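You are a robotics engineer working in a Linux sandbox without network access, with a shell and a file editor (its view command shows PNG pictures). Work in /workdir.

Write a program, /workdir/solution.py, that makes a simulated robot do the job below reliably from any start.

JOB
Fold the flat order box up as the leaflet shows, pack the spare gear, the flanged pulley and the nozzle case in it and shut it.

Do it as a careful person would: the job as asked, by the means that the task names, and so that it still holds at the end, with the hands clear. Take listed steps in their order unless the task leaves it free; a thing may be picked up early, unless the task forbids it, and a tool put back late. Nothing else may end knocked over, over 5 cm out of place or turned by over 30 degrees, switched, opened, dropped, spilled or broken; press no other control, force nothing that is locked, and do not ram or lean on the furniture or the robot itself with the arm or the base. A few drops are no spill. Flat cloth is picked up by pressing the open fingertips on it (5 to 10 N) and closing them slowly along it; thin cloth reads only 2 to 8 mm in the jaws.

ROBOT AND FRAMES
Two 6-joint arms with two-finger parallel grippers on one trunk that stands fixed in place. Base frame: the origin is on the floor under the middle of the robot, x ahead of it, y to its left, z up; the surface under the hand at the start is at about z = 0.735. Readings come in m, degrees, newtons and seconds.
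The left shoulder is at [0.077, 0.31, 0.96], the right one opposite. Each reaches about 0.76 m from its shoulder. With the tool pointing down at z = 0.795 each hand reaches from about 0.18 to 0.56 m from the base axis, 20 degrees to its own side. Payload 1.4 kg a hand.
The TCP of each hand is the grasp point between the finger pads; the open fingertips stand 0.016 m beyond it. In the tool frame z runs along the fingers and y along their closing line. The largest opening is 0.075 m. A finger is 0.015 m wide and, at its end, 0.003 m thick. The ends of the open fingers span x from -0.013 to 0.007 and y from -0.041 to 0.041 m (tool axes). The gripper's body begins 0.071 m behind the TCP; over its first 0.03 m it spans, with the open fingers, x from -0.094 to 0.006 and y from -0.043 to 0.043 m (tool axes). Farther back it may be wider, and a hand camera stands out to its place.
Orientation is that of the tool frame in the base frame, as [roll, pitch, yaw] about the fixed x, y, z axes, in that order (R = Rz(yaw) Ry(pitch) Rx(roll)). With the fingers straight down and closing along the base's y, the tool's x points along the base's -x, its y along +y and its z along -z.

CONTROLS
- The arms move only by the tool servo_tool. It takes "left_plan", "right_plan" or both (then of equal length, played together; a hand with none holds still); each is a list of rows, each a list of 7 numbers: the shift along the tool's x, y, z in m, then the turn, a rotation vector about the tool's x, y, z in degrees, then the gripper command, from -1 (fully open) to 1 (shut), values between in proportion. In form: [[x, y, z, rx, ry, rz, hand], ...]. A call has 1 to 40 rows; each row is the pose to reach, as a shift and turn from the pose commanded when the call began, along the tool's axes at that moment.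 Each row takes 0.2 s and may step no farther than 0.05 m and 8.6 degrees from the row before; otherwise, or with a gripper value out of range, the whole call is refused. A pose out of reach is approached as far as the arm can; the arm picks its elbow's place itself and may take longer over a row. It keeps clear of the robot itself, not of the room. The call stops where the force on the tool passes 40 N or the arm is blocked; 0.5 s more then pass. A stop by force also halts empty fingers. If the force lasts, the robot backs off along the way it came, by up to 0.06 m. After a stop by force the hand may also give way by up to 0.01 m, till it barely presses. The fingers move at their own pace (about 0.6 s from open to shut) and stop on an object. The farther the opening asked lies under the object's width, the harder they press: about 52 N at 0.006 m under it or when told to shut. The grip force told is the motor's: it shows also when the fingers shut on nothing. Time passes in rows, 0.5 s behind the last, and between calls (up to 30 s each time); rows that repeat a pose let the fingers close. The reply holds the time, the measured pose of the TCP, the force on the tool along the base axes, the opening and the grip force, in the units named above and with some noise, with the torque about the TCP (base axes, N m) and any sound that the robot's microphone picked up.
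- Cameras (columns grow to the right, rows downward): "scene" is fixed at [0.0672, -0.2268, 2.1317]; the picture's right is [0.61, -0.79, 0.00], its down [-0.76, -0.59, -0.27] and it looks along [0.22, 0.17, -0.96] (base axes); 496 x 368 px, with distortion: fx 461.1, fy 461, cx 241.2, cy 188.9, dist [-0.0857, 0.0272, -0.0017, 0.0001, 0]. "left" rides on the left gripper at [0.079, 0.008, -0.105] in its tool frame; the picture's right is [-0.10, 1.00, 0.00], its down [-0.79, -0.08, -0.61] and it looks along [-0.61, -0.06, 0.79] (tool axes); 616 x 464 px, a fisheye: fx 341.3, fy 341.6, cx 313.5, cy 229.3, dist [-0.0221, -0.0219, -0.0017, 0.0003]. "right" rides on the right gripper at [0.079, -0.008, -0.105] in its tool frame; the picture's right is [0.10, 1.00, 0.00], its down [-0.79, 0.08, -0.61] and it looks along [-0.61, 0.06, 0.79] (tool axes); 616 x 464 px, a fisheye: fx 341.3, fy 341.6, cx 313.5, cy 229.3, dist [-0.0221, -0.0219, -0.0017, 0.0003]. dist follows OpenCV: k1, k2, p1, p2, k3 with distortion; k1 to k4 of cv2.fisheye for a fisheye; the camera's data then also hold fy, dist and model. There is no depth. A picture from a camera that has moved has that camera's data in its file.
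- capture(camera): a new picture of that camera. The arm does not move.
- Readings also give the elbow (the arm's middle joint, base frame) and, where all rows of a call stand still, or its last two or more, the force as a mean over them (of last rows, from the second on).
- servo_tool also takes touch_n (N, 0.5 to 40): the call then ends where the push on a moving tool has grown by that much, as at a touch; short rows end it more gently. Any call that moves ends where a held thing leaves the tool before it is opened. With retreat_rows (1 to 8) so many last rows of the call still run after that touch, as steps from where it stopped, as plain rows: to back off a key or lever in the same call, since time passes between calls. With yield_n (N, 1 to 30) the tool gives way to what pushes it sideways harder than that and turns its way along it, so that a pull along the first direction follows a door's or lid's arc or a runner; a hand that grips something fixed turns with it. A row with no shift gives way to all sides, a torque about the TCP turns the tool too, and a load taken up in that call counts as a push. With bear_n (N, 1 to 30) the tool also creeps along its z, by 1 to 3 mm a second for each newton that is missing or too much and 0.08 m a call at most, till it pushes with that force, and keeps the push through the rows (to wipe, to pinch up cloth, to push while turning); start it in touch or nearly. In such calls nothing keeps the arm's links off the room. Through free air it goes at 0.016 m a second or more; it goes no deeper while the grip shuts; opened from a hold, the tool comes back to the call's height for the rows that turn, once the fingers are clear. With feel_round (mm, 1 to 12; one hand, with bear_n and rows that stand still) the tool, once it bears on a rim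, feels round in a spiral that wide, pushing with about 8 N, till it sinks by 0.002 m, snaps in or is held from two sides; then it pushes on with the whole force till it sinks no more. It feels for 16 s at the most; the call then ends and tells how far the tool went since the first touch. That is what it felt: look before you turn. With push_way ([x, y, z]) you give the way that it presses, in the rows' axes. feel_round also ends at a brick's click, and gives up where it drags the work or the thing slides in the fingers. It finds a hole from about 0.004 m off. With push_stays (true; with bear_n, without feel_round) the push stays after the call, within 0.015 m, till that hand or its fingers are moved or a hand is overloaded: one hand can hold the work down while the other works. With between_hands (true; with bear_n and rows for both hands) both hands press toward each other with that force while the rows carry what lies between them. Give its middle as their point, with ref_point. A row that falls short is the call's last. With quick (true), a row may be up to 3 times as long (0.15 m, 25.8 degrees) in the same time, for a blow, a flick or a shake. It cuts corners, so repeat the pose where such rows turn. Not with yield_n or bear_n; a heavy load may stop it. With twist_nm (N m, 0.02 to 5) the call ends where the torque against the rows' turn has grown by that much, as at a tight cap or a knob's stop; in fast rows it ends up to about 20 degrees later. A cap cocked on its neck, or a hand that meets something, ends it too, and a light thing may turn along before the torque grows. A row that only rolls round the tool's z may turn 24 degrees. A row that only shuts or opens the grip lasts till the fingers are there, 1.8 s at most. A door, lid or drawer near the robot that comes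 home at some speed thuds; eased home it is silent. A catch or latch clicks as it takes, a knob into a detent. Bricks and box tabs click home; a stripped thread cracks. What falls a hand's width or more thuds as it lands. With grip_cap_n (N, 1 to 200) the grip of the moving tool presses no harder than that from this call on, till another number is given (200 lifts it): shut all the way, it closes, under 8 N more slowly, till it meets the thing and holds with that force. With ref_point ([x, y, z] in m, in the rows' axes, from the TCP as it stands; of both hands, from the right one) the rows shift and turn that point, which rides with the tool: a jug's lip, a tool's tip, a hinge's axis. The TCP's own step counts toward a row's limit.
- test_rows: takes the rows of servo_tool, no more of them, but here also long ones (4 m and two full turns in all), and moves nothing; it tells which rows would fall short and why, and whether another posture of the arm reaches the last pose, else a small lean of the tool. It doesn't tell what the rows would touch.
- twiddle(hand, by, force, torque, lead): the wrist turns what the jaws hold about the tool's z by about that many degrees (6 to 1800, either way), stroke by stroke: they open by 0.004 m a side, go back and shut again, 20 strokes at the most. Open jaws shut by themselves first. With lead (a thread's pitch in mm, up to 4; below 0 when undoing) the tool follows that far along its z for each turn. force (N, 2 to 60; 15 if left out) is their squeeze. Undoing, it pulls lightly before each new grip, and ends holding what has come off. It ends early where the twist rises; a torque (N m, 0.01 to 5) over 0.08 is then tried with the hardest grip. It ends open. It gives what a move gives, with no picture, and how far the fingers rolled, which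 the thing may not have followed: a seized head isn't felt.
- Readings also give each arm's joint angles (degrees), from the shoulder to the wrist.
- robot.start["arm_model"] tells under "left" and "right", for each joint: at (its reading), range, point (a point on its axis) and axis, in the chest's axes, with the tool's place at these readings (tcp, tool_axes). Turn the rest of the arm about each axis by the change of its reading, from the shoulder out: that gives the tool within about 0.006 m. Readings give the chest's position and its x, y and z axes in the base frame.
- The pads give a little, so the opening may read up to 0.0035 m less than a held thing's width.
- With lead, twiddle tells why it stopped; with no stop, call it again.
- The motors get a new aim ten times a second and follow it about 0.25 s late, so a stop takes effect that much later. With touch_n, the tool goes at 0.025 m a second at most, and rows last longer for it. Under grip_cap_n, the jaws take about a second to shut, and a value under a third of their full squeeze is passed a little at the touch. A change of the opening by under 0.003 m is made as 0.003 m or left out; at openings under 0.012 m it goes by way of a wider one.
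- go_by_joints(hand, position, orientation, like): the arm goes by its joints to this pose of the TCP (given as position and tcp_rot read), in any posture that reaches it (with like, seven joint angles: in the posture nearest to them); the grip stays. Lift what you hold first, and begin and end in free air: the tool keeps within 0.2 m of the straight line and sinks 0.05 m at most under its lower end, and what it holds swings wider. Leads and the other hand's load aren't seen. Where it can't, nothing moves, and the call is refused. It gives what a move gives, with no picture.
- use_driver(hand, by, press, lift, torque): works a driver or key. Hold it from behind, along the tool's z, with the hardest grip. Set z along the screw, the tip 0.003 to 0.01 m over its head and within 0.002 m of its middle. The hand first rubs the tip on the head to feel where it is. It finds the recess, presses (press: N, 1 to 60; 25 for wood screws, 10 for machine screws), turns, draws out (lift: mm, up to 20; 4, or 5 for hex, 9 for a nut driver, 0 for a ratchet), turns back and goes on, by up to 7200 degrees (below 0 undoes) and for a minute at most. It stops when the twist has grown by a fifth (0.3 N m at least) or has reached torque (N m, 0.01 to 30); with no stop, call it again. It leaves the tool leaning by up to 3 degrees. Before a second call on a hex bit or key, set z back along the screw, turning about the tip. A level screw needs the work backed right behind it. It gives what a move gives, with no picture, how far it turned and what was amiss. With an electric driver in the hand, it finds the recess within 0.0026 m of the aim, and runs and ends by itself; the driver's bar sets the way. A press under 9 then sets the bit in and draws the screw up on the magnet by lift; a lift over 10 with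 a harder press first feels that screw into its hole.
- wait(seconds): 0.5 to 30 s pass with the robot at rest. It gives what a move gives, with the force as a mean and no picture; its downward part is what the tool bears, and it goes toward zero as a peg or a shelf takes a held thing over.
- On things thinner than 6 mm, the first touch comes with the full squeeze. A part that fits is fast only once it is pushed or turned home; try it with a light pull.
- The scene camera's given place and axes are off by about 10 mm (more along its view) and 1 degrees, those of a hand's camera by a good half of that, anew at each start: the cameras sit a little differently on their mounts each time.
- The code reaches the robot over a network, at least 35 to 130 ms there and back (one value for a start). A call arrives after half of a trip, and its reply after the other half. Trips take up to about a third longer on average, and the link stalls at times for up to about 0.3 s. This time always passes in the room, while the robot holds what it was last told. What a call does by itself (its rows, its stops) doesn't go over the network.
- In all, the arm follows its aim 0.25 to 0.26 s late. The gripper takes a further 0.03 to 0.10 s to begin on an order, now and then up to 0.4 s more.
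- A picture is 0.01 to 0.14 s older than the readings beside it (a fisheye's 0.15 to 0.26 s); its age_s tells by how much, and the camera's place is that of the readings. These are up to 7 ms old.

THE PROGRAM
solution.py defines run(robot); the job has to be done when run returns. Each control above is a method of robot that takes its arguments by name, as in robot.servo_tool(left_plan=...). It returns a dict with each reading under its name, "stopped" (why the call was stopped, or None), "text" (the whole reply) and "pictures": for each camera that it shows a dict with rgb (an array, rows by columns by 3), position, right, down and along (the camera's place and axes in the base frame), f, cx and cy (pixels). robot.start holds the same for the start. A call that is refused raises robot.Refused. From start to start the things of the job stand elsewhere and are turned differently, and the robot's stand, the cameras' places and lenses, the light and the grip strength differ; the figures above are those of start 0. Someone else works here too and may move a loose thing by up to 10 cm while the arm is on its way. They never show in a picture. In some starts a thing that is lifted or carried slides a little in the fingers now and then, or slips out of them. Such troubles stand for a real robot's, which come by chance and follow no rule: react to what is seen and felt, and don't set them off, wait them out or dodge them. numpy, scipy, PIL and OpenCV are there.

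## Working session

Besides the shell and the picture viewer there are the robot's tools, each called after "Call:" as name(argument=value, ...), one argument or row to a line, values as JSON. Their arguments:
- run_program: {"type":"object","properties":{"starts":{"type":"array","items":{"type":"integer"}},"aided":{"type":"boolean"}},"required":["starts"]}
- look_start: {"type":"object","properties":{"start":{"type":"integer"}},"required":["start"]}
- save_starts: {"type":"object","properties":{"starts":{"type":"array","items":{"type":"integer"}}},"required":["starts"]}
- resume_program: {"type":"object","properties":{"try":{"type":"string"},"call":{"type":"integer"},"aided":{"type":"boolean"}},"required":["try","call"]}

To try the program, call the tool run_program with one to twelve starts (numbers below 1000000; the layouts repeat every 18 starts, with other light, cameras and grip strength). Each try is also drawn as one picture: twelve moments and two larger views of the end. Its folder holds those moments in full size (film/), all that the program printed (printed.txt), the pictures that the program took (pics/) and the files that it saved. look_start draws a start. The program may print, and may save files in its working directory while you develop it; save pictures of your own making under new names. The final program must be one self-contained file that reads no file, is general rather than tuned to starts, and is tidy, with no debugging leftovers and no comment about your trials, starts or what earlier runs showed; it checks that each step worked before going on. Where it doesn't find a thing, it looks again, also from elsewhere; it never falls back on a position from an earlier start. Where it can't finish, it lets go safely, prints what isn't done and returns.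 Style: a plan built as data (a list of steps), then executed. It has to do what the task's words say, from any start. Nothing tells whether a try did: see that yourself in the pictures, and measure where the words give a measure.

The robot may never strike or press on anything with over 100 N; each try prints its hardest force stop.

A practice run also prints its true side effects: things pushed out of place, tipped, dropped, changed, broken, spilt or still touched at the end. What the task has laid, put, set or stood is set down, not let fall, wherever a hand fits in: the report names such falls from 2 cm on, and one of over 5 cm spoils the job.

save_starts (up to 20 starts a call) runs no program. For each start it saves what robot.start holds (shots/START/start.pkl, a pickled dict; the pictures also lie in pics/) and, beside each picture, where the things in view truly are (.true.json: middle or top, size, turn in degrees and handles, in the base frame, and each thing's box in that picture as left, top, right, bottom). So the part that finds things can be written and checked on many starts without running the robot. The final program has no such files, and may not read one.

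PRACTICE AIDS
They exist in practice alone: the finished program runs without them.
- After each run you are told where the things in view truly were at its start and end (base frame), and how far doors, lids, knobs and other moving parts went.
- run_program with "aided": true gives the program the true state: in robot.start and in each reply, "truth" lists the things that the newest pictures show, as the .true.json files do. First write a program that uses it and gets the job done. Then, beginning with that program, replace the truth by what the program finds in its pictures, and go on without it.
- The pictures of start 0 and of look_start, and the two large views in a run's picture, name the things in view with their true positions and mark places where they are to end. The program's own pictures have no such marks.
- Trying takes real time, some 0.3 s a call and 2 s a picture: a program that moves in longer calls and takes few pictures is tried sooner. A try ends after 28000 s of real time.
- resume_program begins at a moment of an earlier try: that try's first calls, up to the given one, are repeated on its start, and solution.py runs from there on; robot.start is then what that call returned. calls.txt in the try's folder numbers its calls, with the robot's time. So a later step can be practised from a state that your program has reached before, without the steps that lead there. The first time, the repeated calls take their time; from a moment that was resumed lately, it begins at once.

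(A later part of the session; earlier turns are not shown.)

Call:
run_program(
  starts=[58,59,60,61,62,63],
  aided=false,
)

```text
start 58: the program ran to its end; ended at 965 s after 409 calls; force stops 0; side effects: none; picture: runs/117_start58/film.png
truly, at the start (base frame, m): flat order box middle [0.455, -0.156, 0.736], turned 155.0 degrees; spare gear middle [0.437, 0.139, 0.754], turned -94.0 degrees; flat order box inside top [0.454, -0.158, 0.738], turned 155.0 degrees; flanged pulley middle [0.52, 0.133, 0.754], turned -94.0 degrees; nozzle case middle [0.602, 0.127, 0.754], turned -90.0 degrees; flat order box right side middle [0.35, -0.107, 0.736], turned to 0.0 degrees (shut 90.0, open 0.0); flat order box right back ear middle [0.308, -0.198, 0.736], turned to 0.0 degrees (shut 90.0, open 0.0); flat order box back wall middle [0.412, -0.248, 0.736], turned to -0.0 degrees (shut 90.0, open 0.0); flat order box right lid wing middle [0.274, -0.292, 0.736], turned to 0.0 degrees (shut 90.0, open 0.0); flat order box right front ear middle [0.394, -0.015, 0.736], turned to -0.0 degrees (shut 90.0, open 0.0); flat order box lid middle [0.371, -0.334, 0.736], turned to 0.0 degrees (shut 90.0, open 0.0); flat order box front wall middle [0.498, -0.065, 0.736], turned to -0.0 degrees (shut 90.0, open 0.0); order board middle [0.515, 0.134, 0.74], turned -94.0 degrees; flat order box wall top middle [0.509, -0.041, 0.736], turned to -0.0 degrees (shut 90.0, open 0.0); flat order box left side middle [0.559, -0.206, 0.736], turned to 0.0 degrees (shut 90.0, open 0.0); flat order box left back ear middle [0.516, -0.296, 0.736], turned to 0.0 degrees (shut 90.0, open 0.0)
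truly, at the end (base frame, m): flat order box inside top [0.4, -0.107, 0.738], turned 172.0 degrees; order board middle [0.515, 0.134, 0.74], turned -94.0 degrees; flat order box wall top middle [0.411, -0.032, 0.784], turned to 91.9 degrees (shut 90.0, open 0.0); flat order box right back ear middle [0.326, -0.169, 0.761], turned to 89.4 degrees (shut 90.0, open 0.0); flat order box front wall middle [0.411, -0.029, 0.761], turned to 89.4 degrees (shut 90.0, open 0.0); flat order box back wall middle [0.389, -0.182, 0.761], turned to 87.5 degrees (shut 90.0, open 0.0); flat order box inner wall middle [0.41, -0.036, 0.761], turned to 87.3 degrees (shut 90.0, open 0.0); flat order box lid flap middle [0.409, -0.041, 0.76], turned to 85.2 degrees (shut 90.0, open 0.0); flat order box lid middle [0.399, -0.112, 0.782], turned to 94.4 degrees (shut 90.0, open 0.0); flat order box right lid wing middle [0.315, -0.098, 0.764], turned to 94.0 degrees (shut 90.0, open 0.0); flat order box right side middle [0.31, -0.092, 0.761], turned to 89.6 degrees (shut 90.0, open 0.0); flat order box left lid wing middle [0.485, -0.122, 0.764], turned to 91.5 degrees (shut 90.0, open 0.0); flat order box left side middle [0.491, -0.118, 0.761], turned to 89.9 degrees (shut 90.0, open 0.0)
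truly, parts that move: flat order box right side turns from 90 (shut) to 0 (open) degrees: 0 at the start, 0 to 149 on the way, 89.6 at the end; flat order box right back ear turns from 90 (shut) to 0 (open) degrees: 0 at the start, -27.3 to 159.3 on the way, 89.4 at the end; flat order box back wall turns from 90 (shut) to 0 (open) degrees: -0 at the start, -0.4 to 90.5 on the way, 87.5 at the end; flat order box right lid wing turns from 90 (shut) to 0 (open) degrees: 0 at the start, 0 to 172 on the way, 94 at the end; flat order box right front ear turns from 90 (shut) to 0 (open) degrees: -0 at the start, -27.1 to 156.8 on the way, 89.6 at the end; flat order box lid turns from 90 (shut) to 0 (open) degrees: 0 at the start, -0.4 to 94.5 on the way, 94.4 at the end; flat order box front wall turns from 90 (shut) to 0 (open) degrees: -0 at the start, -6.6 to 91.3 on the way, 89.4 at the end; flat order box wall top turns from 90 (shut) to 0 (open) degrees: -0 at the start, -0.1 to 98.7 on the way, 91.9 at the end

start 59: the program ran to its end; ended at 1019 s after 453 calls; force stops 0; side effects: none; picture: runs/117_start59/film.png
truly, at the start (base frame, m): flat order box middle [0.478, -0.17, 0.736], turned -178.0 degrees; spare gear middle [0.393, 0.111, 0.754], turned -73.0 degrees; flat order box inside top [0.478, -0.172, 0.738], turned -178.0 degrees; flanged pulley middle [0.473, 0.135, 0.754], turned -73.0 degrees; nozzle case middle [0.552, 0.158, 0.754], turned -69.0 degrees; flat order box right side middle [0.362, -0.173, 0.736], turned to 0.0 degrees (shut 90.0, open 0.0); flat order box right back ear middle [0.365, -0.273, 0.736], turned to 0.0 degrees (shut 90.0, open 0.0); flat order box right front ear middle [0.359, -0.071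, 0.736], turned to -0.0 degrees (shut 90.0, open 0.0); flat order box back wall middle [0.48, -0.271, 0.736], turned to -0.0 degrees (shut 90.0, open 0.0); flat order box front wall middle [0.475, -0.069, 0.736], turned to -0.0 degrees (shut 90.0, open 0.0); flat order box wall top middle [0.474, -0.042, 0.736], turned to -0.0 degrees (shut 90.0, open 0.0); flat order box right lid wing middle [0.378, -0.372, 0.736], turned to 0.0 degrees (shut 90.0, open 0.0); flat order box inner wall middle [0.473, -0.015, 0.736], turned to 0.0 degrees (shut 90.0, open 0.0); flat order box lid middle [0.483, -0.366, 0.736], turned to 0.0 degrees (shut 90.0, open 0.0); flat order box left side middle [0.593, -0.167, 0.736], turned to 0.0 degrees (shut 90.0, open 0.0); flat order box left back ear middle [0.596, -0.267, 0.736], turned to 0.0 degrees (shut 90.0, open 0.0)
truly, at the end (base frame, m): flat order box inside top [0.407, -0.098, 0.738], turned 173.0 degrees; order board middle [0.468, 0.133, 0.74], turned -74.0 degrees; flat order box wall top middle [0.416, -0.024, 0.785], turned to 90.0 degrees (shut 90.0, open 0.0); flat order box right back ear middle [0.335, -0.162, 0.761], turned to 89.4 degrees (shut 90.0, open 0.0); flat order box back wall middle [0.398, -0.174, 0.761], turned to 87.5 degrees (shut 90.0, open 0.0); flat order box front wall middle [0.416, -0.02, 0.761], turned to 89.4 degrees (shut 90.0, open 0.0); flat order box inner wall middle [0.415, -0.027, 0.761], turned to 89.2 degrees (shut 90.0, open 0.0); flat order box lid flap middle [0.415, -0.032, 0.759], turned to 84.8 degrees (shut 90.0, open 0.0); flat order box lid middle [0.406, -0.104, 0.781], turned to 94.9 degrees (shut 90.0, open 0.0); flat order box right lid wing middle [0.321, -0.092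, 0.763], turned to 93.4 degrees (shut 90.0, open 0.0); flat order box right side middle [0.316, -0.086, 0.761], turned to 89.7 degrees (shut 90.0, open 0.0); flat order box left lid wing middle [0.492, -0.111, 0.763], turned to 94.0 degrees (shut 90.0, open 0.0); flat order box left side middle [0.498, -0.107, 0.761], turned to 89.7 degrees (shut 90.0, open 0.0)
truly, parts that move: flat order box right side turns from 90 (shut) to 0 (open) degrees: 0 at the start, 0 to 147.6 on the way, 89.7 at the end; flat order box right back ear turns from 90 (shut) to 0 (open) degrees: 0 at the start, -23.6 to 158.4 on the way, 89.4 at the end; flat order box right front ear turns from 90 (shut) to 0 (open) degrees: -0 at the start, -23.4 to 157.1 on the way, 89.6 at the end; flat order box back wall turns from 90 (shut) to 0 (open) degrees: -0 at the start, -0.3 to 90.5 on the way, 87.5 at the end; flat order box front wall turns from 90 (shut) to 0 (open) degrees: -0 at the start, -10.4 to 91.6 on the way, 89.4 at the end; flat order box wall top turns from 90 (shut) to 0 (open) degrees: -0 at the start, -0.2 to 98.9 on the way, 90 at the end; flat order box right lid wing turns from 90 (shut) to 0 (open) degrees: 0 at the start, 0 to 172 on the way, 93.4 at the end; flat order box inner wall turns from 90 (shut) to 0 (open) degrees: 0 at the start, -0.4 to 111 on the way, 89.2 at the end

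start 60: the program ran to its end; ended at 941 s after 413 calls; force stops 0; side effects: none; picture: runs/117_start60/film.png
truly, at the start (base frame, m): flat order box middle [0.477, -0.163, 0.736], turned 147.0 degrees; spare gear middle [0.418, 0.145, 0.754], turned -83.0 degrees; flat order box inside top [0.476, -0.164, 0.738], turned 147.0 degrees; flanged pulley middle [0.5, 0.155, 0.754], turned -83.0 degrees; nozzle case middle [0.583, 0.165, 0.754], turned -79.0 degrees; flat order box right back ear middle [0.326, -0.185, 0.736], turned to 0.0 degrees (shut 90.0, open 0.0); flat order box right side middle [0.379, -0.1, 0.736], turned to 0.0 degrees (shut 90.0, open 0.0); flat order box back wall middle [0.423, -0.248, 0.736], turned to -0.0 degrees (shut 90.0, open 0.0); flat order box right lid wing middle [0.281, -0.274, 0.736], turned to 0.0 degrees (shut 90.0, open 0.0); flat order box right front ear middle [0.435, -0.014, 0.736], turned to -0.0 degrees (shut 90.0, open 0.0); flat order box lid middle [0.371, -0.328, 0.736], turned to 0.0 degrees (shut 90.0, open 0.0); flat order box front wall middle [0.531, -0.078, 0.736], turned to -0.0 degrees (shut 90.0, open 0.0); flat order box wall top middle [0.546, -0.055, 0.736], turned to -0.0 degrees (shut 90.0, open 0.0); flat order box left back ear middle [0.52, -0.309, 0.736], turned to 0.0 degrees (shut 90.0, open 0.0); flat order box left side middle [0.574, -0.225, 0.736], turned to 0.0 degrees (shut 90.0, open 0.0); flat order box inner wall middle [0.56, -0.032, 0.736], turned to 0.0 degrees (shut 90.0, open 0.0)
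truly, at the end (base frame, m): flat order box inside top [0.398, -0.107, 0.738], turned 174.0 degrees; order board middle [0.495, 0.154, 0.74], turned -83.0 degrees; flat order box right back ear middle [0.326, -0.171, 0.761], turned to 89.4 degrees (shut 90.0, open 0.0); flat order box wall top middle [0.407, -0.032, 0.785], turned to 90.3 degrees (shut 90.0, open 0.0); flat order box back wall middle [0.39, -0.182, 0.761], turned to 87.5 degrees (shut 90.0, open 0.0); flat order box front wall middle [0.407, -0.029, 0.761], turned to 89.4 degrees (shut 90.0, open 0.0); flat order box inner wall middle [0.406, -0.036, 0.761], turned to 88.8 degrees (shut 90.0, open 0.0); flat order box lid flap middle [0.406, -0.04, 0.76], turned to 85.3 degrees (shut 90.0, open 0.0); flat order box right lid wing middle [0.311, -0.1, 0.764], turned to 88.9 degrees (shut 90.0, open 0.0); flat order box lid middle [0.398, -0.112, 0.782], turned to 94.4 degrees (shut 90.0, open 0.0); flat order box right side middle [0.307, -0.095, 0.761], turned to 89.5 degrees (shut 90.0, open 0.0); flat order box left side middle [0.49, -0.115, 0.761], turned to 89.5 degrees (shut 90.0, open 0.0)
truly, parts that move: flat order box right back ear turns from 90 (shut) to 0 (open) degrees: 0 at the start, -43.9 to 159.1 on the way, 89.4 at the end; flat order box right side turns from 90 (shut) to 0 (open) degrees: 0 at the start, 0 to 153.4 on the way, 89.5 at the end; flat order box back wall turns from 90 (shut) to 0 (open) degrees: -0 at the start, -0.9 to 90.5 on the way, 87.5 at the end; flat order box right lid wing turns from 90 (shut) to 0 (open) degrees: 0 at the start, -0.2 to 165.4 on the way, 88.9 at the end; flat order box right front ear turns from 90 (shut) to 0 (open) degrees: -0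 at the start, -43.5 to 156.6 on the way, 89.6 at the end; flat order box lid turns from 90 (shut) to 0 (open) degrees: 0 at the start, -0.4 to 94.4 on the way, 94.4 at the end; flat order box front wall turns from 90 (shut) to 0 (open) degrees: -0 at the start, -6.7 to 90.5 on the way, 89.4 at the end; flat order box wall top turns from 90 (shut) to 0 (open) degrees: -0 at the start, -0.2 to 98.1 on the way, 90.3 at the end

start 61: the program ran to its end; ended at 1029 s after 438 calls; force stops 0; side effects: none; picture: runs/117_start61/film.png
truly, at the start (base frame, m): flat order box middle [0.505, -0.191, 0.736], turned 164.0 degrees; spare gear middle [0.437, 0.154, 0.754], turned -96.0 degrees; flat order box inside top [0.505, -0.193, 0.738], turned 164.0 degrees; flanged pulley middle [0.52, 0.145, 0.754], turned -96.0 degrees; nozzle case middle [0.602, 0.135, 0.754], turned -92.0 degrees; flat order box right side middle [0.394, -0.16, 0.736], turned to 0.0 degrees (shut 90.0, open 0.0); flat order box right back ear middle [0.367, -0.256, 0.736], turned to 0.0 degrees (shut 90.0, open 0.0); flat order box right front ear middle [0.423, -0.061, 0.736], turned to -0.0 degrees (shut 90.0, open 0.0); order board middle [0.515, 0.145, 0.74], turned -96.0 degrees; flat order box back wall middle [0.478, -0.288, 0.736], turned to -0.0 degrees (shut 90.0, open 0.0); flat order box right lid wing middle [0.349, -0.354, 0.736], turned to 0.0 degrees (shut 90.0, open 0.0); flat order box front wall middle [0.533, -0.095, 0.736], turned to -0.0 degrees (shut 90.0, open 0.0); flat order box wall top middle [0.541, -0.068, 0.736], turned to -0.0 degrees (shut 90.0, open 0.0); flat order box lid middle [0.451, -0.38, 0.736], turned to 0.0 degrees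 (shut 90.0, open 0.0); flat order box inner wall middle [0.548, -0.042, 0.736], turned to 0.0 degrees (shut 90.0, open 0.0); flat order box left side middle [0.617, -0.223, 0.736], turned to 0.0 degrees (shut 90.0, open 0.0)
truly, at the end (base frame, m): flat order box middle [0.403, -0.109, 0.736], turned 174.0 degrees; flat order box inside top [0.403, -0.11, 0.738], turned 174.0 degrees; order board middle [0.515, 0.145, 0.74], turned -96.0 degrees; flat order box right back ear middle [0.331, -0.175, 0.761], turned to 89.4 degrees (shut 90.0, open 0.0); flat order box back wall middle [0.394, -0.186, 0.761], turned to 87.5 degrees (shut 90.0, open 0.0); flat order box wall top middle [0.411, -0.036, 0.784], turned to 91.3 degrees (shut 90.0, open 0.0); flat order box front wall middle [0.411, -0.032, 0.761], turned to 89.4 degrees (shut 90.0, open 0.0); flat order box inner wall middle [0.41, -0.039, 0.761], turned to 87.9 degrees (shut 90.0, open 0.0); flat order box right lid wing middle [0.317, -0.104, 0.763], turned to 93.5 degrees (shut 90.0, open 0.0); flat order box lid middle [0.402, -0.116, 0.781], turned to 94.9 degrees (shut 90.0, open 0.0); flat order box right side middle [0.312, -0.099, 0.761], turned to 89.6 degrees (shut 90.0, open 0.0); flat order box left side middle [0.494, -0.119, 0.761], turned to 89.6 degrees (shut 90.0, open 0.0)
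truly, parts that move: flat order box right side turns from 90 (shut) to 0 (open) degrees: 0 at the start, 0 to 154.7 on the way, 89.6 at the end; flat order box right back ear turns from 90 (shut) to 0 (open) degrees: 0 at the start, -48.5 to 159.7 on the way, 89.4 at the end; flat order box right front ear turns from 90 (shut) to 0 (open) degrees: -0 at the start, -48.1 to 156.6 on the way, 89.6 at the end; flat order box back wall turns from 90 (shut) to 0 (open) degrees: -0 at the start, -0.9 to 90.5 on the way, 87.5 at the end; flat order box right lid wing turns from 90 (shut) to 0 (open) degrees: 0 at the start, -0.5 to 172 on the way, 93.5 at the end; flat order box front wall turns from 90 (shut) to 0 (open) degrees: -0 at the start, -3.1 to 90.5 on the way, 89.4 at the end; flat order box wall top turns from 90 (shut) to 0 (open) degrees: -0 at the start, -0.2 to 98.4 on the way, 91.3 at the end; flat order box lid turns from 90 (shut) to 0 (open) degrees: 0 at the start, -0.3 to 94.9 on the way, 94.9 at the end

start 62: the program ran to its end; ended at 1079 s after 477 calls; force stops 0; side effects: none; picture: runs/117_start62/film.png
truly, at the start (base frame, m): flat order box middle [0.46, -0.178, 0.736], turned -176.0 degrees; spare gear middle [0.404, 0.126, 0.754], turned -80.0 degrees; flat order box inside top [0.46, -0.18, 0.738], turned -176.0 degrees; flanged pulley middle [0.486, 0.141, 0.754], turned -80.0 degrees; nozzle case middle [0.567, 0.155, 0.754], turned -76.0 degrees; flat order box right side middle [0.345, -0.187, 0.736], turned to 0.0 degrees (shut 90.0, open 0.0); flat order box right back ear middle [0.352, -0.286, 0.736], turned to 0.0 degrees (shut 90.0, open 0.0); flat order box right front ear middle [0.338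, -0.084, 0.736], turned to -0.0 degrees (shut 90.0, open 0.0); flat order box back wall middle [0.467, -0.279, 0.736], turned to -0.0 degrees (shut 90.0, open 0.0); flat order box front wall middle [0.453, -0.078, 0.736], turned to -0.0 degrees (shut 90.0, open 0.0); flat order box right lid wing middle [0.369, -0.385, 0.736], turned to 0.0 degrees (shut 90.0, open 0.0); flat order box wall top middle [0.451, -0.051, 0.736], turned to -0.0 degrees (shut 90.0, open 0.0); flat order box inner wall middle [0.449, -0.024, 0.736], turned to 0.0 degrees (shut 90.0, open 0.0); flat order box lid middle [0.474, -0.374, 0.736], turned to 0.0 degrees (shut 90.0, open 0.0); flat order box left side middle [0.576, -0.17, 0.736], turned to 0.0 degrees (shut 90.0, open 0.0); flat order box left back ear middle [0.583, -0.27, 0.736], turned to 0.0 degrees (shut 90.0, open 0.0)
truly, at the end (base frame, m): flat order box inside top [0.395, -0.102, 0.738], turned 175.0 degrees; order board middle [0.481, 0.14, 0.74], turned -80.0 degrees; flat order box right back ear middle [0.324, -0.167, 0.761], turned to 89.5 degrees (shut 90.0, open 0.0); flat order box wall top middle [0.403, -0.027, 0.784], turned to 90.6 degrees (shut 90.0, open 0.0); flat order box back wall middle [0.388, -0.178, 0.761], turned to 87.5 degrees (shut 90.0, open 0.0); flat order box front wall middle [0.403, -0.024, 0.761], turned to 89.4 degrees (shut 90.0, open 0.0); flat order box inner wall middle [0.402, -0.031, 0.761], turned to 88.5 degrees (shut 90.0, open 0.0); flat order box lid flap middle [0.402, -0.036, 0.759], turned to 84.7 degrees (shut 90.0, open 0.0); flat order box lid middle [0.395, -0.107, 0.781], turned to 94.9 degrees (shut 90.0, open 0.0); flat order box right lid wing middle [0.31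, -0.097, 0.763], turned to 93.5 degrees (shut 90.0, open 0.0); flat order box right side middle [0.304, -0.092, 0.761], turned to 89.6 degrees (shut 90.0, open 0.0); flat order box left side middle [0.487, -0.109, 0.761], turned to 89.6 degrees (shut 90.0, open 0.0)
truly, parts that move: flat order box right side turns from 90 (shut) to 0 (open) degrees: 0 at the start, 0 to 147.6 on the way, 89.6 at the end; flat order box right back ear turns from 90 (shut) to 0 (open) degrees: 0 at the start, -23.6 to 158.8 on the way, 89.5 at the end; flat order box right front ear turns from 90 (shut) to 0 (open) degrees: -0 at the start, -23.4 to 157.2 on the way, 89.6 at the end; flat order box back wall turns from 90 (shut) to 0 (open) degrees: -0 at the start, -0.8 to 90.5 on the way, 87.5 at the end; flat order box front wall turns from 90 (shut) to 0 (open) degrees: -0 at the start, -11.1 to 91.5 on the way, 89.4 at the end; flat order box right lid wing turns from 90 (shut) to 0 (open) degrees: 0 at the start, 0 to 172 on the way, 93.5 at the end; flat order box wall top turns from 90 (shut) to 0 (open) degrees: -0 at the start, -0.3 to 98.9 on the way, 90.6 at the end; flat order box inner wall turns from 90 (shut) to 0 (open) degrees: 0 at the start, -1.4 to 111.2 on the way, 88.5 at the end

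start 63: the program ran to its end; ended at 1063 s after 469 calls; force stops 0; side effects: none; picture: runs/117_start63/film.png
truly, at the start (base frame, m): flat order box middle [0.451, -0.17, 0.736], turned 173.0 degrees; spare gear middle [0.403, 0.182, 0.754], turned -109.0 degrees; flat order box inside top [0.451, -0.172, 0.738], turned 173.0 degrees; flanged pulley middle [0.481, 0.155, 0.754], turned -109.0 degrees; nozzle case middle [0.56, 0.128, 0.754], turned -105.0 degrees; flat order box right side middle [0.336, -0.157, 0.736], turned to 0.0 degrees (shut 90.0, open 0.0); flat order box right back ear middle [0.325, -0.256, 0.736], turned to 0.0 degrees (shut 90.0, open 0.0); flat order box right front ear middle [0.348, -0.055, 0.736], turned to -0.0 degrees (shut 90.0, open 0.0); flat order box back wall middle [0.439, -0.27, 0.736], turned to -0.0 degrees (shut 90.0, open 0.0); flat order box front wall middle [0.463, -0.07, 0.736], turned to -0.0 degrees (shut 90.0, open 0.0); flat order box wall top middle [0.466, -0.043, 0.736], turned to -0.0 degrees (shut 90.0, open 0.0); flat order box right lid wing middle [0.323, -0.356, 0.736], turned to 0.0 degrees (shut 90.0, open 0.0); flat order box inner wall middle [0.469, -0.016, 0.736], turned to 0.0 degrees (shut 90.0, open 0.0); flat order box lid middle [0.428, -0.365, 0.736], turned to 0.0 degrees (shut 90.0, open 0.0); flat order box left side middle [0.566, -0.184, 0.736], turned to 0.0 degrees (shut 90.0, open 0.0); flat order box left back ear middle [0.554, -0.283, 0.736], turned to 0.0 degrees (shut 90.0, open 0.0)
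truly, at the end (base frame, m): flat order box inside top [0.401, -0.106, 0.738], turned 174.0 degrees; order board middle [0.477, 0.157, 0.74], turned -109.0 degrees; flat order box right back ear middle [0.33, -0.171, 0.761], turned to 89.4 degrees (shut 90.0, open 0.0); flat order box wall top middle [0.409, -0.031, 0.784], turned to 91.8 degrees (shut 90.0, open 0.0); flat order box back wall middle [0.394, -0.182, 0.761], turned to 87.5 degrees (shut 90.0, open 0.0); flat order box front wall middle [0.409, -0.028, 0.761], turned to 89.4 degrees (shut 90.0, open 0.0); flat order box inner wall middle [0.408, -0.035, 0.761], turned to 87.4 degrees (shut 90.0, open 0.0); flat order box right lid wing middle [0.315, -0.101, 0.763], turned to 93.1 degrees (shut 90.0, open 0.0); flat order box lid middle [0.401, -0.112, 0.781], turned to 95.0 degrees (shut 90.0, open 0.0); flat order box right side middle [0.31, -0.096, 0.761], turned to 89.7 degrees (shut 90.0, open 0.0); flat order box left side middle [0.493, -0.114, 0.761], turned to 89.7 degrees (shut 90.0, open 0.0)
truly, parts that move: flat order box right side turns from 90 (shut) to 0 (open) degrees: 0 at the start, 0 to 150.5 on the way, 89.7 at the end; flat order box right back ear turns from 90 (shut) to 0 (open) degrees: 0 at the start, -33.1 to 158.7 on the way, 89.4 at the end; flat order box right front ear turns from 90 (shut) to 0 (open) degrees: -0 at the start, -32.8 to 157 on the way, 89.6 at the end; flat order box back wall turns from 90 (shut) to 0 (open) degrees: -0 at the start, -0.4 to 90.5 on the way, 87.5 at the end; flat order box front wall turns from 90 (shut) to 0 (open) degrees: -0 at the start, -9.1 to 90.5 on the way, 89.4 at the end; flat order box wall top turns from 90 (shut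) to 0 (open) degrees: -0 at the start, -0.2 to 98.4 on the way, 91.8 at the end; flat order box right lid wing turns from 90 (shut) to 0 (open) degrees: 0 at the start, -0.2 to 172 on the way, 93.1 at the end; flat order box inner wall turns from 90 (shut) to 0 (open) degrees: 0 at the start, -1.3 to 111.1 on the way, 87.4 at the end
```

```bash
cd /workdir; python3 lg.py 117 | cut -c1-900; grep -h "^  part" runs/117_start6[0-3]/log.txt | awk '{printf "%s %s; ", $2 $3, $4}' | cut -c1-1500
```

```text
58: [] [1] rs21, rs36, [2] rs35, ls18, ls33, [3] rs79, rs43, ls88 lfe-21 lbe-21, [4] rs85 rfe-13 rbe-14, [5] rfe82, [6] rbe82, [7] lbe80, lbe83, [8] lfe79, [9] t4, t8, [10] t61, [11] f40 t48, [12] f89 t83 i90, [13] [14] b35 l31 fl1, [15] b40 l34, [16] l30 rw77, [17] rw95, [18] lw81, [19] lw91, [20] b36 l31 fl54, [21] [22] lw97, [23] fl54, fl54, fl54, [24] fl53, b46 l34 rw92, [25] l59, l60 fl69, b87 l86 fl86, [26] fl85, l91, <LEFT []>
59: [] [1] rs6, rs20, rs32, [2] rs31, ls4, ls10, ls26, ls38, [3] rs76, rs43, ls86 lfe-10 lbe-20, [4] rs85 rfe-10 rbe-13, [5] rfe82, [6] rbe82, [7] lbe-14, lbe79, lbe83, [8] lfe79, [9] t5, t8, [10] t62, [11] f40 t46, [12] f89 t81 i92, [13] [14] b32 l33 fl1, [15] b40 l35, [16] b36 rw77, [17] rw94, [18] lw78, [19] b34 lw93, [20] b34 l30 fl52, [21] [22] [23] fl52, [24] fl52, b46 l34, [25] l61, l61 fl69, b88 l89 fl88, [26] fl87, l94, <LEFT []>
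60: [] [1] rs21, rs36, [2] rs35, ls17, ls33, [3] rs80, rs42, ls89 lfe-15 lbe-9, [4] rs83 rfe-10 rbe-11, rs92 rfe-23 rbe-23, [5] rfe81, [6] rbe82, [7] lbe79, lbe83, [8] lfe78, [9] t6, t11, [10] t61, [11] f39 t47, [12] f89 t81 i93, [13] [14] b31 l35 fl2, [15] b43 l38, [16] b38 l34 rw77, [17] rw90, [18] b30 lw78, [19] l32 lw94, [20] b34 l36 fl54, [21] [22] [23] fl55, fl55, [24] fl54, b46 l39, [25] l67, l68 fl71, b88 l95 fl88, [26] <LEFT []>
61: [] [1] rs20, rs33, [2] rs36, ls4, ls20, ls33, [3] rs77, rs43, ls89 lfe-20 lbe-19, [4] rs84 rfe-12 rbe-12, rs93 rfe-27 rbe-27, [5] rfe82, [6] rbe83, [7] lbe80, lbe84, [8] lfe80, [9] t5, t8, t11, [10] t14, t59, [11] f42 t45, [12] f90 t82 i96, [13] [14] b34 l33 fl-2, [15] b42 l36, [16] b37 rw78, [17] rw95, [18] b32 lw80, [19] lw93, [20] b36 l33 fl57, [21] [22] [23] ?l385.77 [24] fl57, b46 l35, [25] b91 l62, l67 fl71, b90 l92 fl89, [26] <LEFT []>
62: [] [1] rs8, rs23, rs37, [2] rs36, ls-1, ls1, ls12, ls25, ls37, [3] rs86, rs45, ls89 lfe-6 lbe-8, [4] rs85 rfe-11 rbe-17, [5] rfe82, [6] rbe82, [7] lbe79, lbe84, [8] lfe79, [9] t3, t6, t7, t8, [10] t60, [11] f41 t46, [12] f89 t82 i94, [13] [14] b31 l33 fl1, [15] b41 l37, [16] l31 rw76, [17] b34 rw94, [18] b29 lw78, [19] lw82, lw94, [20] b31 l35 fl54, [21] [22] [23] fl53, l29 fl53, [24] fl53, b45 l36 rw93, [25] l68, l69 fl72, b88 l95 fl88, [26] <LEFT []>
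63: [] [1] rs9, rs27, rs29, rs39, [2] rs39, ls5, ls20, ls34, [3] rs83, rs43, ls87 lfe-11 lbe-12, [4] rs83 rfe-12 rbe-10, rs90 rfe-15 rbe-16, [5] rs86 rfe81, [6] rbe83, [7] lbe79, lbe83, [8] lfe80, [9] t1, t5, t9, [10] t61, [11] f39 t48, [12] f91 t87 i89, [13] [14] b27 l34 fl2, [15] ?r320.74 b42 l33, [16] rw76, [17] l27 rw93, [18] b33 lw81, [19] l28 lw93, [20] b32 l34 fl53, [21] ?l378.77 [22] [23] fl52, fl52, fl52, [24] fl54, b46 l37, [25] b91 l63, l68 fl68, b80 l103 fl88, [26] <LEFT []>
egear None; egear 418,149,746,152; egear 419,147,746,153; egear 357,-121,736,71; pulleyNone None; pulley500,158,746,176 None; pulley500,158,746,157 None; pulley503,159,746,161 None; pulley440,-130,736,113 None; ecase None; ecase 581,179,746,12; ecase 581,170,746,100; ecase 578,169,746,101; ecase 400,-82,736,177; egear None; egear 437,158,746,150; egear 436,157,746,143; egear 356,-121,736,111; pulleyNone None; pulley518,149,746,173 None; pulley516,150,746,161 None; pulley521,150,746,162 None; pulley440,-128,736,97 None; ecase None; ecase 597,116,746,160; ecase 599,141,746,87; ecase 595,142,746,88; ecase 403,-75,746,175; egear None; egear 417,119,746,153; egear 415,117,746,155; egear 361,-128,736,90; pulleyNone None; pulley495,134,746,173 None; pulley496,133,746,152 None; pulley502,133,746,138 None; pulley443,-125,736,93 None; ecase None; ecase 575,163,746,14; ecase 577,148,746,103; ecase 573,149,746,103; ecase 410,-83,736,9; egear None; egear 407,182,746,150; egear 405,182,746,155; egear 406,181,746,174; egear 359,-120,736,87; pulleyNone None; pulley481,160,746,152 None; pulley482,156,746,156 None; pulley483,158,746,159 None; pulley444,-129,736,95 None; ecase None; ecase 561,131,746,75; ecase 561,131,746,75; ecase 558,129,746,75; ecase 406,-81,736,175; 
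```

View /workdir/runs/117_start62/film.png

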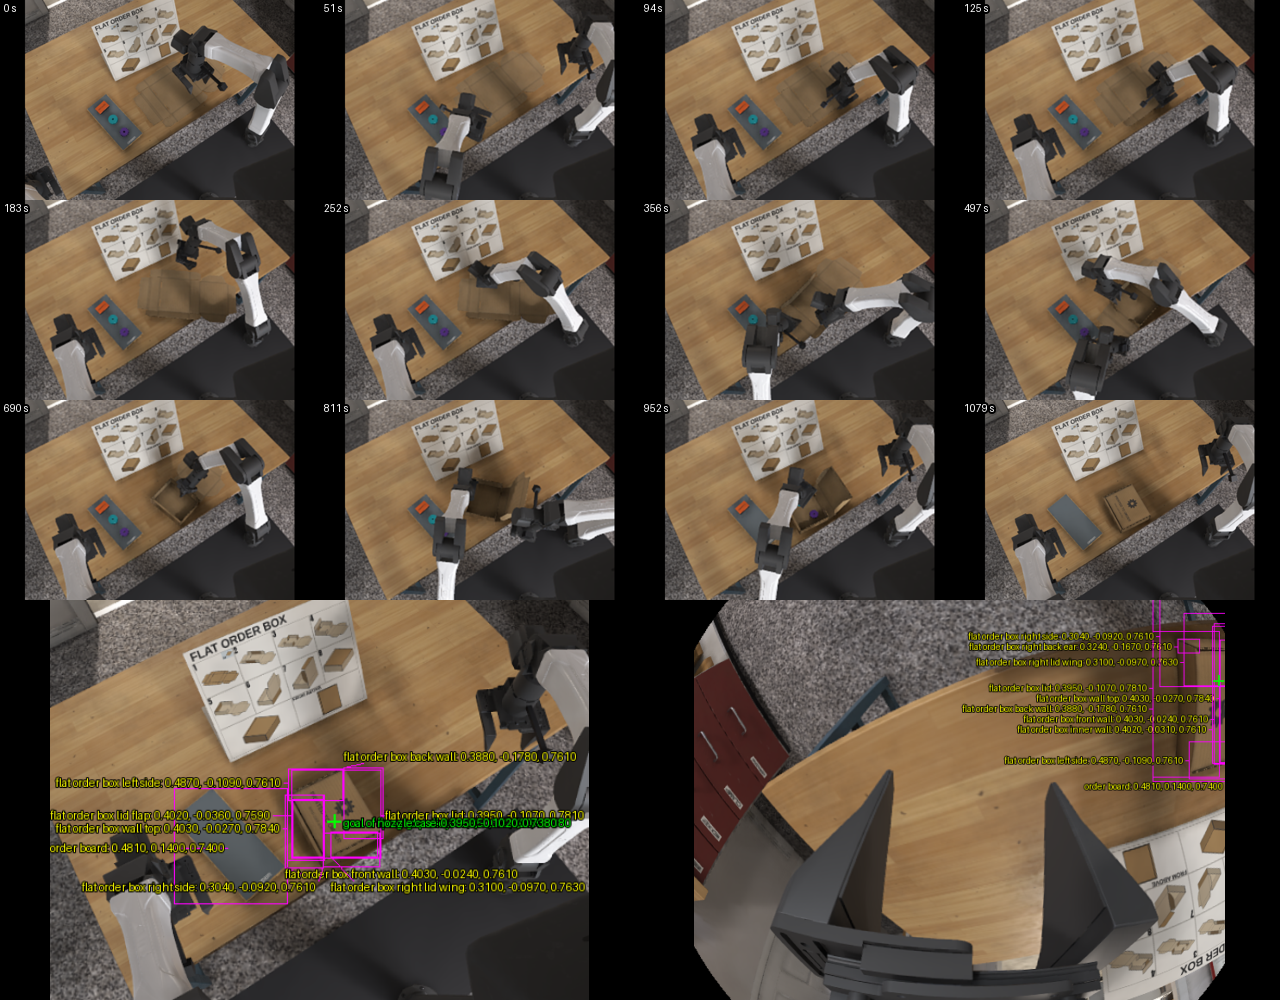

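```bash
cd /workdir; cat src/1_geom.py
```

```text
"""Fold up a flat mailer box, pack three parts in it and shut it.

The hand cameras keep a model of the box (its place and the angle of every crease) and of the arms' errors up to
date. PLAN lists the steps, each with the place where the box has to lie and the check that tells it is done.
"""
import re
from contextlib import contextmanager, suppress
from copy import copy
from dataclasses import dataclass, replace
from itertools import dropwhile, product

import cv2
import numpy as np
from scipy.ndimage import gaussian_filter1d, maximum_filter, maximum_filter1d, minimum_filter1d
from scipy.spatial import ConvexHull
from scipy.spatial.transform import Rotation

TABLE = 0.735
HANDS = ('left', 'right')
X, Y, Z = np.eye(3)
MM = 1e-3


# ---------------------------------------------------------------- geometry

def unit(v):
    return v / np.linalg.norm(v, axis=-1, keepdims=True)


def turn(axis, degrees):
    """Rotation matrix about a unit axis."""
    x, y, z = axis
    k = np.array([[0, -z, y], [z, 0, -x], [-y, x, 0]])
    a = np.radians(degrees)
    return np.eye(3) + np.sin(a) * k + (1 - np.cos(a)) * k @ k


def from_vector(w):
    size = np.linalg.norm(w)
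    return turn(w / size, size) if size > 1e-12 else np.eye(3)


def to_vector(rot):
    w = np.array([rot[2, 1] - rot[1, 2], rot[0, 2] - rot[2, 0], rot[1, 0] - rot[0, 1]]) / 2
    sine, cosine = np.linalg.norm(w), (np.trace(rot) - 1) / 2
    if cosine < -0.99:
        return Rotation.from_matrix(rot).as_rotvec(degrees=True)
    return w * np.degrees(np.arctan2(sine, cosine)) / max(sine, 1e-12)


def heading(v):
    return np.degrees(np.arctan2(v[1], v[0]))


def wrap(degrees):
    return (degrees + 180) % 360 - 180


def polar(degrees):
    return np.array([np.cos(np.radians(degrees)), np.sin(np.radians(degrees))])


def between(first, last, count):
    return [np.add(first, np.subtract(last, first) * (part + 1) / count) for part in range(count)]


def frame(closing, pointing):
    """Tool axes from the fingers' closing line and the way they point."""
    return np.array([np.cross(closing, pointing), closing, pointing]).T


def attitude(bearing, tilt=0, roll=0):
    """Tool axes: fingers down, then rolled, then tilted so that they point toward the bearing."""
    return turn(Z, bearing) @ turn(Y, -tilt) @ np.diag([-1.0, 1, -1]) @ turn(Z, roll)


# ---------------------------------------------------------------- the arms

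JOINTS = [0, 1, 3, 4, 5, 6]
TIP = np.array([0, 0, 0.016])
WRIST, WRIST_LINK = np.array([-0.044, 0, -0.182]), 0.074
BULK = np.array([[79, 0, -125, 26], [-44, 0, -182, 36], [-84, 35, -100, 12], [-84, -35, -100, 12],
                 [0, 35, -100, 12], [0, -35, -100, 12]]) * MM
HAND = np.array([(x, y, -100, 24) for x in (-74, -42, -10) for y in (-26, 0, 26)]
                + [(-44, 0, z, 36) for z in (-110, -146, -182)] + [(78, 0, -128, 26), (40, 0, -130, 20)]
                + [(-1, 0, -5, 12), (-8, 0, -25, 19), (-12, 0, -55, 28), (-36, 0, -62, 28)]) * MM
TRUNK_FRONT, TRUNK_TOP, SHOULDER = 0.17, 0.91, 0.05
OPEN = 0.075
STIFFNESS = np.radians([80, 80, 80, 10, 10, 10])
FRICTION = np.array([0.15, 0.55, 0.3, 0.33, 0.3, 0.25])

# What the readings leave out, per arm: mean and spread of each group of errors.
ERRORS = {
    'zero': ([0] * 6, [0.8, 1, 1.2, 2.5, 2.5, 2.5]),
    'play': ([0] * 6, [0.08, 0.1, 0.12, 0.25, 0.25, 0.3]),
    'sag': ([0, 0.1, 0.04, 0.4, 0.3, 0], [1e-4, 0.04, 0.08, 0.4, 0.6, 1e-4]),
    'base shift': ([0] * 3, [7, 5, 3]),
    'base turn': ([0.2, -1, 0], [0.4, 0.6, 0.3]),
    'lens shift': ([0] * 3, [4, 4, 4]),
    'lens turn': ([0] * 3, [0.6, 0.6, 0.6]),
}
ERROR_MEAN, ERROR_SPREAD = (np.concatenate(part) for part in zip(*ERRORS.values()))
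ZERO, PLAY, SAG, BASE_SHIFT, BASE_TURN, LENS_SHIFT, LENS_TURN = (
    slice(end - len(mean), end) for (mean, _), end in
    zip(ERRORS.values(), np.cumsum([len(mean) for mean, _ in ERRORS.values()])))


def read_pose(reply, hand):
    rot = Rotation.from_euler('xyz', reply[hand + '_tcp_rot'], degrees=True).as_matrix()
    return np.array(reply[hand + '_position']), rot


def lens_pose(picture):
    axes = np.array([picture['right'], picture['down'], picture['along']]).T
    return np.array(picture['position']), Rotation.from_matrix(axes).as_matrix()


def hand_balls(tip, rot):
    return np.c_[tip + HAND[:, :3] @ rot.T, HAND[:, 3]]


def space_between(balls, others):
    return (np.linalg.norm((balls[:, None] - others)[..., :3], axis=2) - (balls[:, None] + others)[..., 3]).min()


class Arm:
    """Kinematics of one arm, as read and as corrected by the estimated errors."""

    def __init__(self, start, hand):
        model = start['arm_model'][hand]
        origin, axes = np.array(start['chest position']), np.array(start['chest axes']).T
        self.home = np.array(model['at'])[JOINTS]
        self.low, self.high = np.array(model['range'])[JOINTS].T
        self.points = np.array(model['point'])[JOINTS] @ axes.T + origin
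        self.axes = unit(np.array(model['axis'])[JOINTS] @ axes.T)
        self.tcp = axes @ model['tcp'] + origin
        self.rot = Rotation.from_matrix(axes @ np.array(model['tool_axes']).T).as_matrix()
        place, rot = lens_pose(start['pictures'][hand])
        self.mount = self.rot.T @ (place - self.tcp), self.rot.T @ rot
        self.errors = ERROR_MEAN.copy()
        self.offsets = np.r_[(self.home - self.plane_angles(self.tcp + self.rot @ TIP, self.rot, np.zeros(6)))[:5], 0]

    def chain(self, q):
        """TCP, tool axes, and a point on each joint's axis with its direction."""
        rot, shift, points, axes = np.eye(3), np.zeros(3), [], []
        for point, axis, angle in zip(self.points, self.axes, q - self.home):
            points.append(rot @ point + shift)
            axes.append(rot @ axis)
            rot = rot @ turn(axis, angle)
            shift = points[-1] - rot @ point
        return rot @ self.tcp + shift, rot @ self.rot, np.array(points), np.array(axes)

    def torque(self, q, force=None):
        """Torque on the joints from the arm's weight, or from a force and a moment at the fingertips."""
        tcp, rot, points, axes = self.chain(q)
        if force is not None:
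            return np.hstack([np.cross(axes, tcp + rot @ TIP - points), axes]) @ force
        centres = np.array([points[0], points[1:3].mean(0), points[2:4].mean(0), points[4], points[5],
                            tcp + rot @ [-0.035, 0, -0.1]])
        weights = -9.81 * np.array([0, 1.47, 0.98, 0.47, 0.4, 0.6])
        levers = np.array([weights[j:] @ (centres[j:] - points[j]) for j in range(6)])
        return (axes * np.cross(levers, Z)).sum(1)

    def load(self, q, force):
        """Torque on the joints from the arm's weight while the fingertips exert a force."""
        return self.torque(q) - self.torque(q, force)

    def true_pose(self, q, errors=None, load=None):
        """Where the point between the fingertips really is, and the tool's axes."""
        e = self.errors if errors is None else errors
        load = self.torque(q) if load is None else load
        tcp, rot = self.chain(q + e[ZERO] + e[PLAY] + e[SAG] * load)[:2]
        lean, foot = from_vector(e[BASE_TURN]), self.points[0]
        return lean @ (tcp + rot @ TIP - foot) + foot + e[BASE_SHIFT] * MM, lean @ rot

    def true_mount(self, errors=None):
        """The camera's place and axes in the tool frame, from the point between the fingertips."""
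        e = self.errors if errors is None else errors
        return self.mount[0] - TIP + e[LENS_SHIFT] * MM, self.mount[1] @ from_vector(e[LENS_TURN])

    def solve(self, place, rot, q):
        """Joint angles for a TCP pose as read, and how far they miss it."""
        for _ in range(40):
            tcp, now, points, axes = self.chain(q)
            miss = np.r_[place - tcp, 0.2 * np.radians(to_vector(rot @ now.T))]
            if np.linalg.norm(miss) < 1e-5:
                break
            jac = np.hstack([np.cross(axes, tcp - points), 0.2 * axes])
            step = np.degrees(np.linalg.solve(jac @ jac.T + 1e-5 * np.eye(6), jac @ miss))
            q = np.clip(q + step * min(1, 20 / np.abs(step).max()), self.low - 8, self.high + 8)
        return q, np.linalg.norm(miss)

    def posture(self, tip, rot):
        """Joint readings, in closed form and with the elbow up, for a fingertip pose; None if it is out of reach."""
        q = self.plane_angles(*self.levelled(tip, rot), self.offsets)
        return None if q is None else q - self.errors[ZERO] - self.errors[SAG] * self.torque(q)

    def levelled(self, tip, rot):
        """A true fingertip pose, as it would be if the arm's foot stood where it is read."""
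        lean, foot = from_vector(self.errors[BASE_TURN]), self.points[0]
        return lean.T @ (tip - foot - self.errors[BASE_SHIFT] * MM) + foot, lean.T @ rot

    def plane_angles(self, tip, rot, offsets):
        foot, shoulder, elbow, wrist = self.points[:4]
        centre = tip + rot @ WRIST
        bearing = heading(centre - foot)
        ahead, aside, up = turn(Z, -bearing) @ rot[:, 2]
        pitch = np.arctan2(ahead, -up)
        out = np.hypot(*(centre - foot)[:2]) - np.hypot(*(shoulder - foot)[:2]) - WRIST_LINK * np.sin(pitch)
        high = centre[2] - shoulder[2] + WRIST_LINK * np.cos(pitch)
        upper, fore, span = np.linalg.norm(elbow - shoulder), np.linalg.norm(wrist - elbow), np.hypot(out, high)
        if not 0.08 < span < upper + fore - 0.003:
            return None
        rise = np.arctan2(high, out) + np.arccos((upper ** 2 + span ** 2 - fore ** 2) / (2 * upper * span))
        bend = np.arccos((span ** 2 - upper ** 2 - fore ** 2) / (2 * upper * fore))
        side = np.sign(self.axes[0, 2])
        q = np.r_[side * bearing, np.degrees([-rise, bend, rise - bend - pitch, -side * np.arcsin(aside)]), 0] + offsets
        rest = self.chain(q)[1].T @ rot
        q[5] += heading(rest[:, 0]) * np.sign(self.axes[5] @ self.rot[:, 2])
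        return q

    def ease(self, tip, rot, others=None):
        """What a pose leaves to the nearest joint limit in degrees, or to the trunk, the table or other balls in mm."""
        q = self.posture(tip, rot)
        if q is None:
            return -99
        points = self.chain(q)[2]
        balls = np.vstack([np.c_[tip + BULK[:, :3] @ rot.T, BULK[:, 3]], np.r_[points[3], 0.04]])
        ahead, _, above = balls[:, :3].T - balls[:, 3]
        room = min(np.maximum(ahead - TRUNK_FRONT, above - TRUNK_TOP).min(), 3 * (above.min() - TABLE) + 0.015,
                   space_between(balls, np.r_[points[1], SHOULDER][None]))
        if others is not None:
            room = min(room, space_between(self.hull(q), others) - 0.015)
        return min((q - self.low).min(), (self.high - q).min(), q[2] - 25, room / MM)

    def hull(self, q):
        """Balls (centre, radius) that cover the arm and its hand."""
        tcp, rot, (foot, shoulder, elbow, wrist, knuckle, _), _ = self.chain(q)
        tip = tcp + rot @ TIP
        crook = elbow + 0.06 * np.cross(unit(wrist - elbow), unit(np.cross(Z, shoulder - foot)))
        line = np.c_[[shoulder, elbow, crook, wrist, tip + rot @ WRIST], [0.04, 0.04, 0.055, 0.04, 0.04]]
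        balls = [ball for a, b in zip(line, line[1:]) for ball in np.linspace(a, b, 6, endpoint=False)]
        balls.append(np.r_[line[-1, :3] + 1.45 * (knuckle - line[-1, :3]), 0.036])
        return np.vstack([balls, hand_balls(tip, rot)])

    def true_hull(self, q):
        return self.hull(q + self.errors[ZERO]) + np.r_[self.errors[BASE_SHIFT] * MM, 0]

    def solve_true(self, tip, rot, q, force=np.zeros(6)):
        """Joint readings at which the fingertips really have this pose, and how far they miss it."""
        e, (tip, rot) = self.errors, self.levelled(tip, rot)
        real, miss = self.solve(tip - rot @ TIP, rot, q + e[ZERO])
        return real - e[ZERO] - e[PLAY] - e[SAG] * self.load(real, force), miss


# ---------------------------------------------------------------- the box

CARD = 3.0


def mirrored(half):
    return half + [(-x, y) for x, y in reversed(half)]


def box_panels():
    """name: (parent, a point on the crease, the way the flat panel extends from it, outline), in mm.

    The box's frame lies under the middle of its floor, x toward its right side and y toward its lid.
    """
    panels = {
        'floor': (None, (0, 0), (0, 1), mirrored([(91.5, -76.5), (91.5, 76.5)])),
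        'front': ('floor', (0, -76.5), (0, -1), mirrored([(93, -124.5), (93, -76.5)])),
        'top': ('front', (0, -124.5), (0, -1), mirrored([(89.5, -131.5), (89.5, -124.5)])),
        'inner': ('top', (0, -131.5), (0, -1), mirrored([(33, -177.7), (34, -181.5), (68, -181.5), (69, -177.7),
                                                         (86.5, -177.7), (89.5, -131.5)])),
        'back': ('floor', (0, 76.5), (0, 1), mirrored([(91.4, 76.5), (91.4, 124.5)])),
        'lid': ('back', (0, 124.5), (0, 1), mirrored([(87, 124.5), (87, 266.3)])),
        'flap': ('lid', (0, 266.3), (0, 1), mirrored([(81, 266.3), (70, 305.5)])),
    }
    for side, s in (('right', 1), ('left', -1)):
        for name, (parent, (px, py), (dx, dy), outline) in {
            'side': ('floor', (91.5, 0), (1, 0), [(91.5, -73), (139.4, -73), (139.4, 73.4), (91.5, 73.4)]),
            'front ear': (side + ' side', (117, -73), (0, -1),
                          [(95.3, -132.4), (128, -132.4), (138.2, -113), (138.2, -73), (95.3, -73)]),
            'back ear': (side + ' side', (116, 73.4), (0, 1),
                         [(94.1, 73.4), (137.3, 73.4), (137.3, 110), (126.5, 129.5), (94.1, 129.5)]),
            'wing': ('lid', (87, 195), (1, 0), [(87, 132), (97, 135), (107, 144), (117, 159), (125.6, 175),
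                                                (125.6, 244), (87, 258.5)]),
        }.items():
            panels[side + ' ' + name] = (parent, (s * px, py), (s * dx, dy), [(s * x, y) for x, y in outline][::s])
    return panels


PANELS = box_panels()
CREASES = list(PANELS)[1:]


class Box:
    """The box's place on the table and the angles of its creases."""

    def __init__(self, state):
        self.state = np.array(state, float)
        self.origin = np.array([state[0] * MM, state[1] * MM, TABLE])
        self.yaw = state[2]
        self.rot = turn(Z, self.yaw)
        self.angle = dict(zip(CREASES, state[3:]))
        self.frames = {'floor': (self.rot, self.origin)}
        for name in CREASES:
            parent, (px, py), (dx, dy), _ = PANELS[name]
            rot, shift = self.frames[parent]
            pivot = np.array([px, py, CARD / 2]) * MM
            folded = rot @ turn((dy, -dx, 0), self.angle[name])
            self.frames[name] = folded, shift + (rot - folded) @ pivot

    def at(self, points, panel='floor'):
        """Base-frame place of points given in mm on the flat blank, riding with a panel."""
        rot, shift = self.frames[panel]
        return np.asarray(points) * MM @ rot.T + shift

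    def way(self, direction, panel='floor'):
        return self.frames[panel][0] @ direction

    def local(self, points, panel='floor'):
        rot, shift = self.frames[panel]
        return (points - shift) @ rot / MM

    def bent(self, angles):
        return Box(np.r_[self.state[:3], [angles.get(name, self.angle[name]) for name in CREASES]])

    def offset(self, place):
        """The way from here to a place (x and y in mm, and a yaw if it matters), as a shift and a turn."""
        return np.r_[np.subtract(place[:2], self.state[:2]), wrap(place[2] - self.yaw) if len(place) > 2 else 0]

    def toward(self, place, part=1):
        return Box(np.r_[self.state[:3] + part * self.offset(place), self.state[3:]])

    def hinge(self, panel, along=0):
        """A point on a panel's crease, the way the panel would extend if flat, its parent's normal, the axis."""
        parent, (px, py), (dx, dy), _ = PANELS[panel]
        axis = np.array([dy, -dx, 0])
        return (self.at([px, py, CARD / 2] + along * axis, parent),
                *(self.way(direction, parent) for direction in ([dx, dy, 0], Z, axis)))

    def twists(self):
        """How points shift and turn with each value of the state."""
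        lines = [(self.origin, Z)] + [self.hinge(name)[::3] for name in CREASES]
        points, axes = (np.array(part) for part in zip(*lines))
        return np.r_[np.eye(6)[:2] * MM, np.radians(np.c_[np.cross(points, axes), axes])]

    def middle(self, panel):
        return self.at([*np.mean(PANELS[panel][3], 0), CARD / 2], panel)

    def corners(self):
        return np.vstack([self.at(np.c_[outline, np.zeros(len(outline))], name)
                          for name, (*_, outline) in PANELS.items()])

    def top(self):
        return self.corners()[:, 2].max()


# ---------------------------------------------------------------- cameras

def project(picture, points):
    """Pixels of points given in the camera's own axes."""
    k = picture['dist']
    if picture['model'] == 'fisheye':
        radius = np.hypot(points[..., 0], points[..., 1]) + 1e-12
        angle = np.minimum(np.arctan2(radius, points[..., 2]), 1.4)
        a2 = angle * angle
        scale = angle * (1 + a2 * (k[0] + a2 * (k[1] + a2 * (k[2] + a2 * k[3])))) / radius
        x, y = points[..., 0] * scale, points[..., 1] * scale
    else:
        a, b = points[..., 0] / points[..., 2], points[..., 1] / points[..., 2]
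        r2 = a * a + b * b
        gain = 1 + r2 * (k[0] + r2 * (k[1] + r2 * k[4]))
        x = a * gain + 2 * k[2] * a * b + k[3] * (r2 + 2 * a * a)
        y = b * gain + k[2] * (r2 + 2 * b * b) + 2 * k[3] * a * b
    return np.stack([picture['f'] * x + picture['cx'], picture['fy'] * y + picture['cy']], -1)


def sight_lines(picture, pixels):
    """Directions, in a hand camera's own axes, of its pixels."""
    k = picture['dist']
    x, y = (pixels[..., 0] - picture['cx']) / picture['f'], (pixels[..., 1] - picture['cy']) / picture['fy']
    angle = bent = np.hypot(x, y) + 1e-12
    for _ in range(8):
        a2 = angle * angle
        angle = bent / (1 + a2 * (k[0] + a2 * (k[1] + a2 * (k[2] + a2 * k[3]))))
    return np.stack([x / bent * np.sin(angle), y / bent * np.sin(angle), np.cos(angle)], -1)
```

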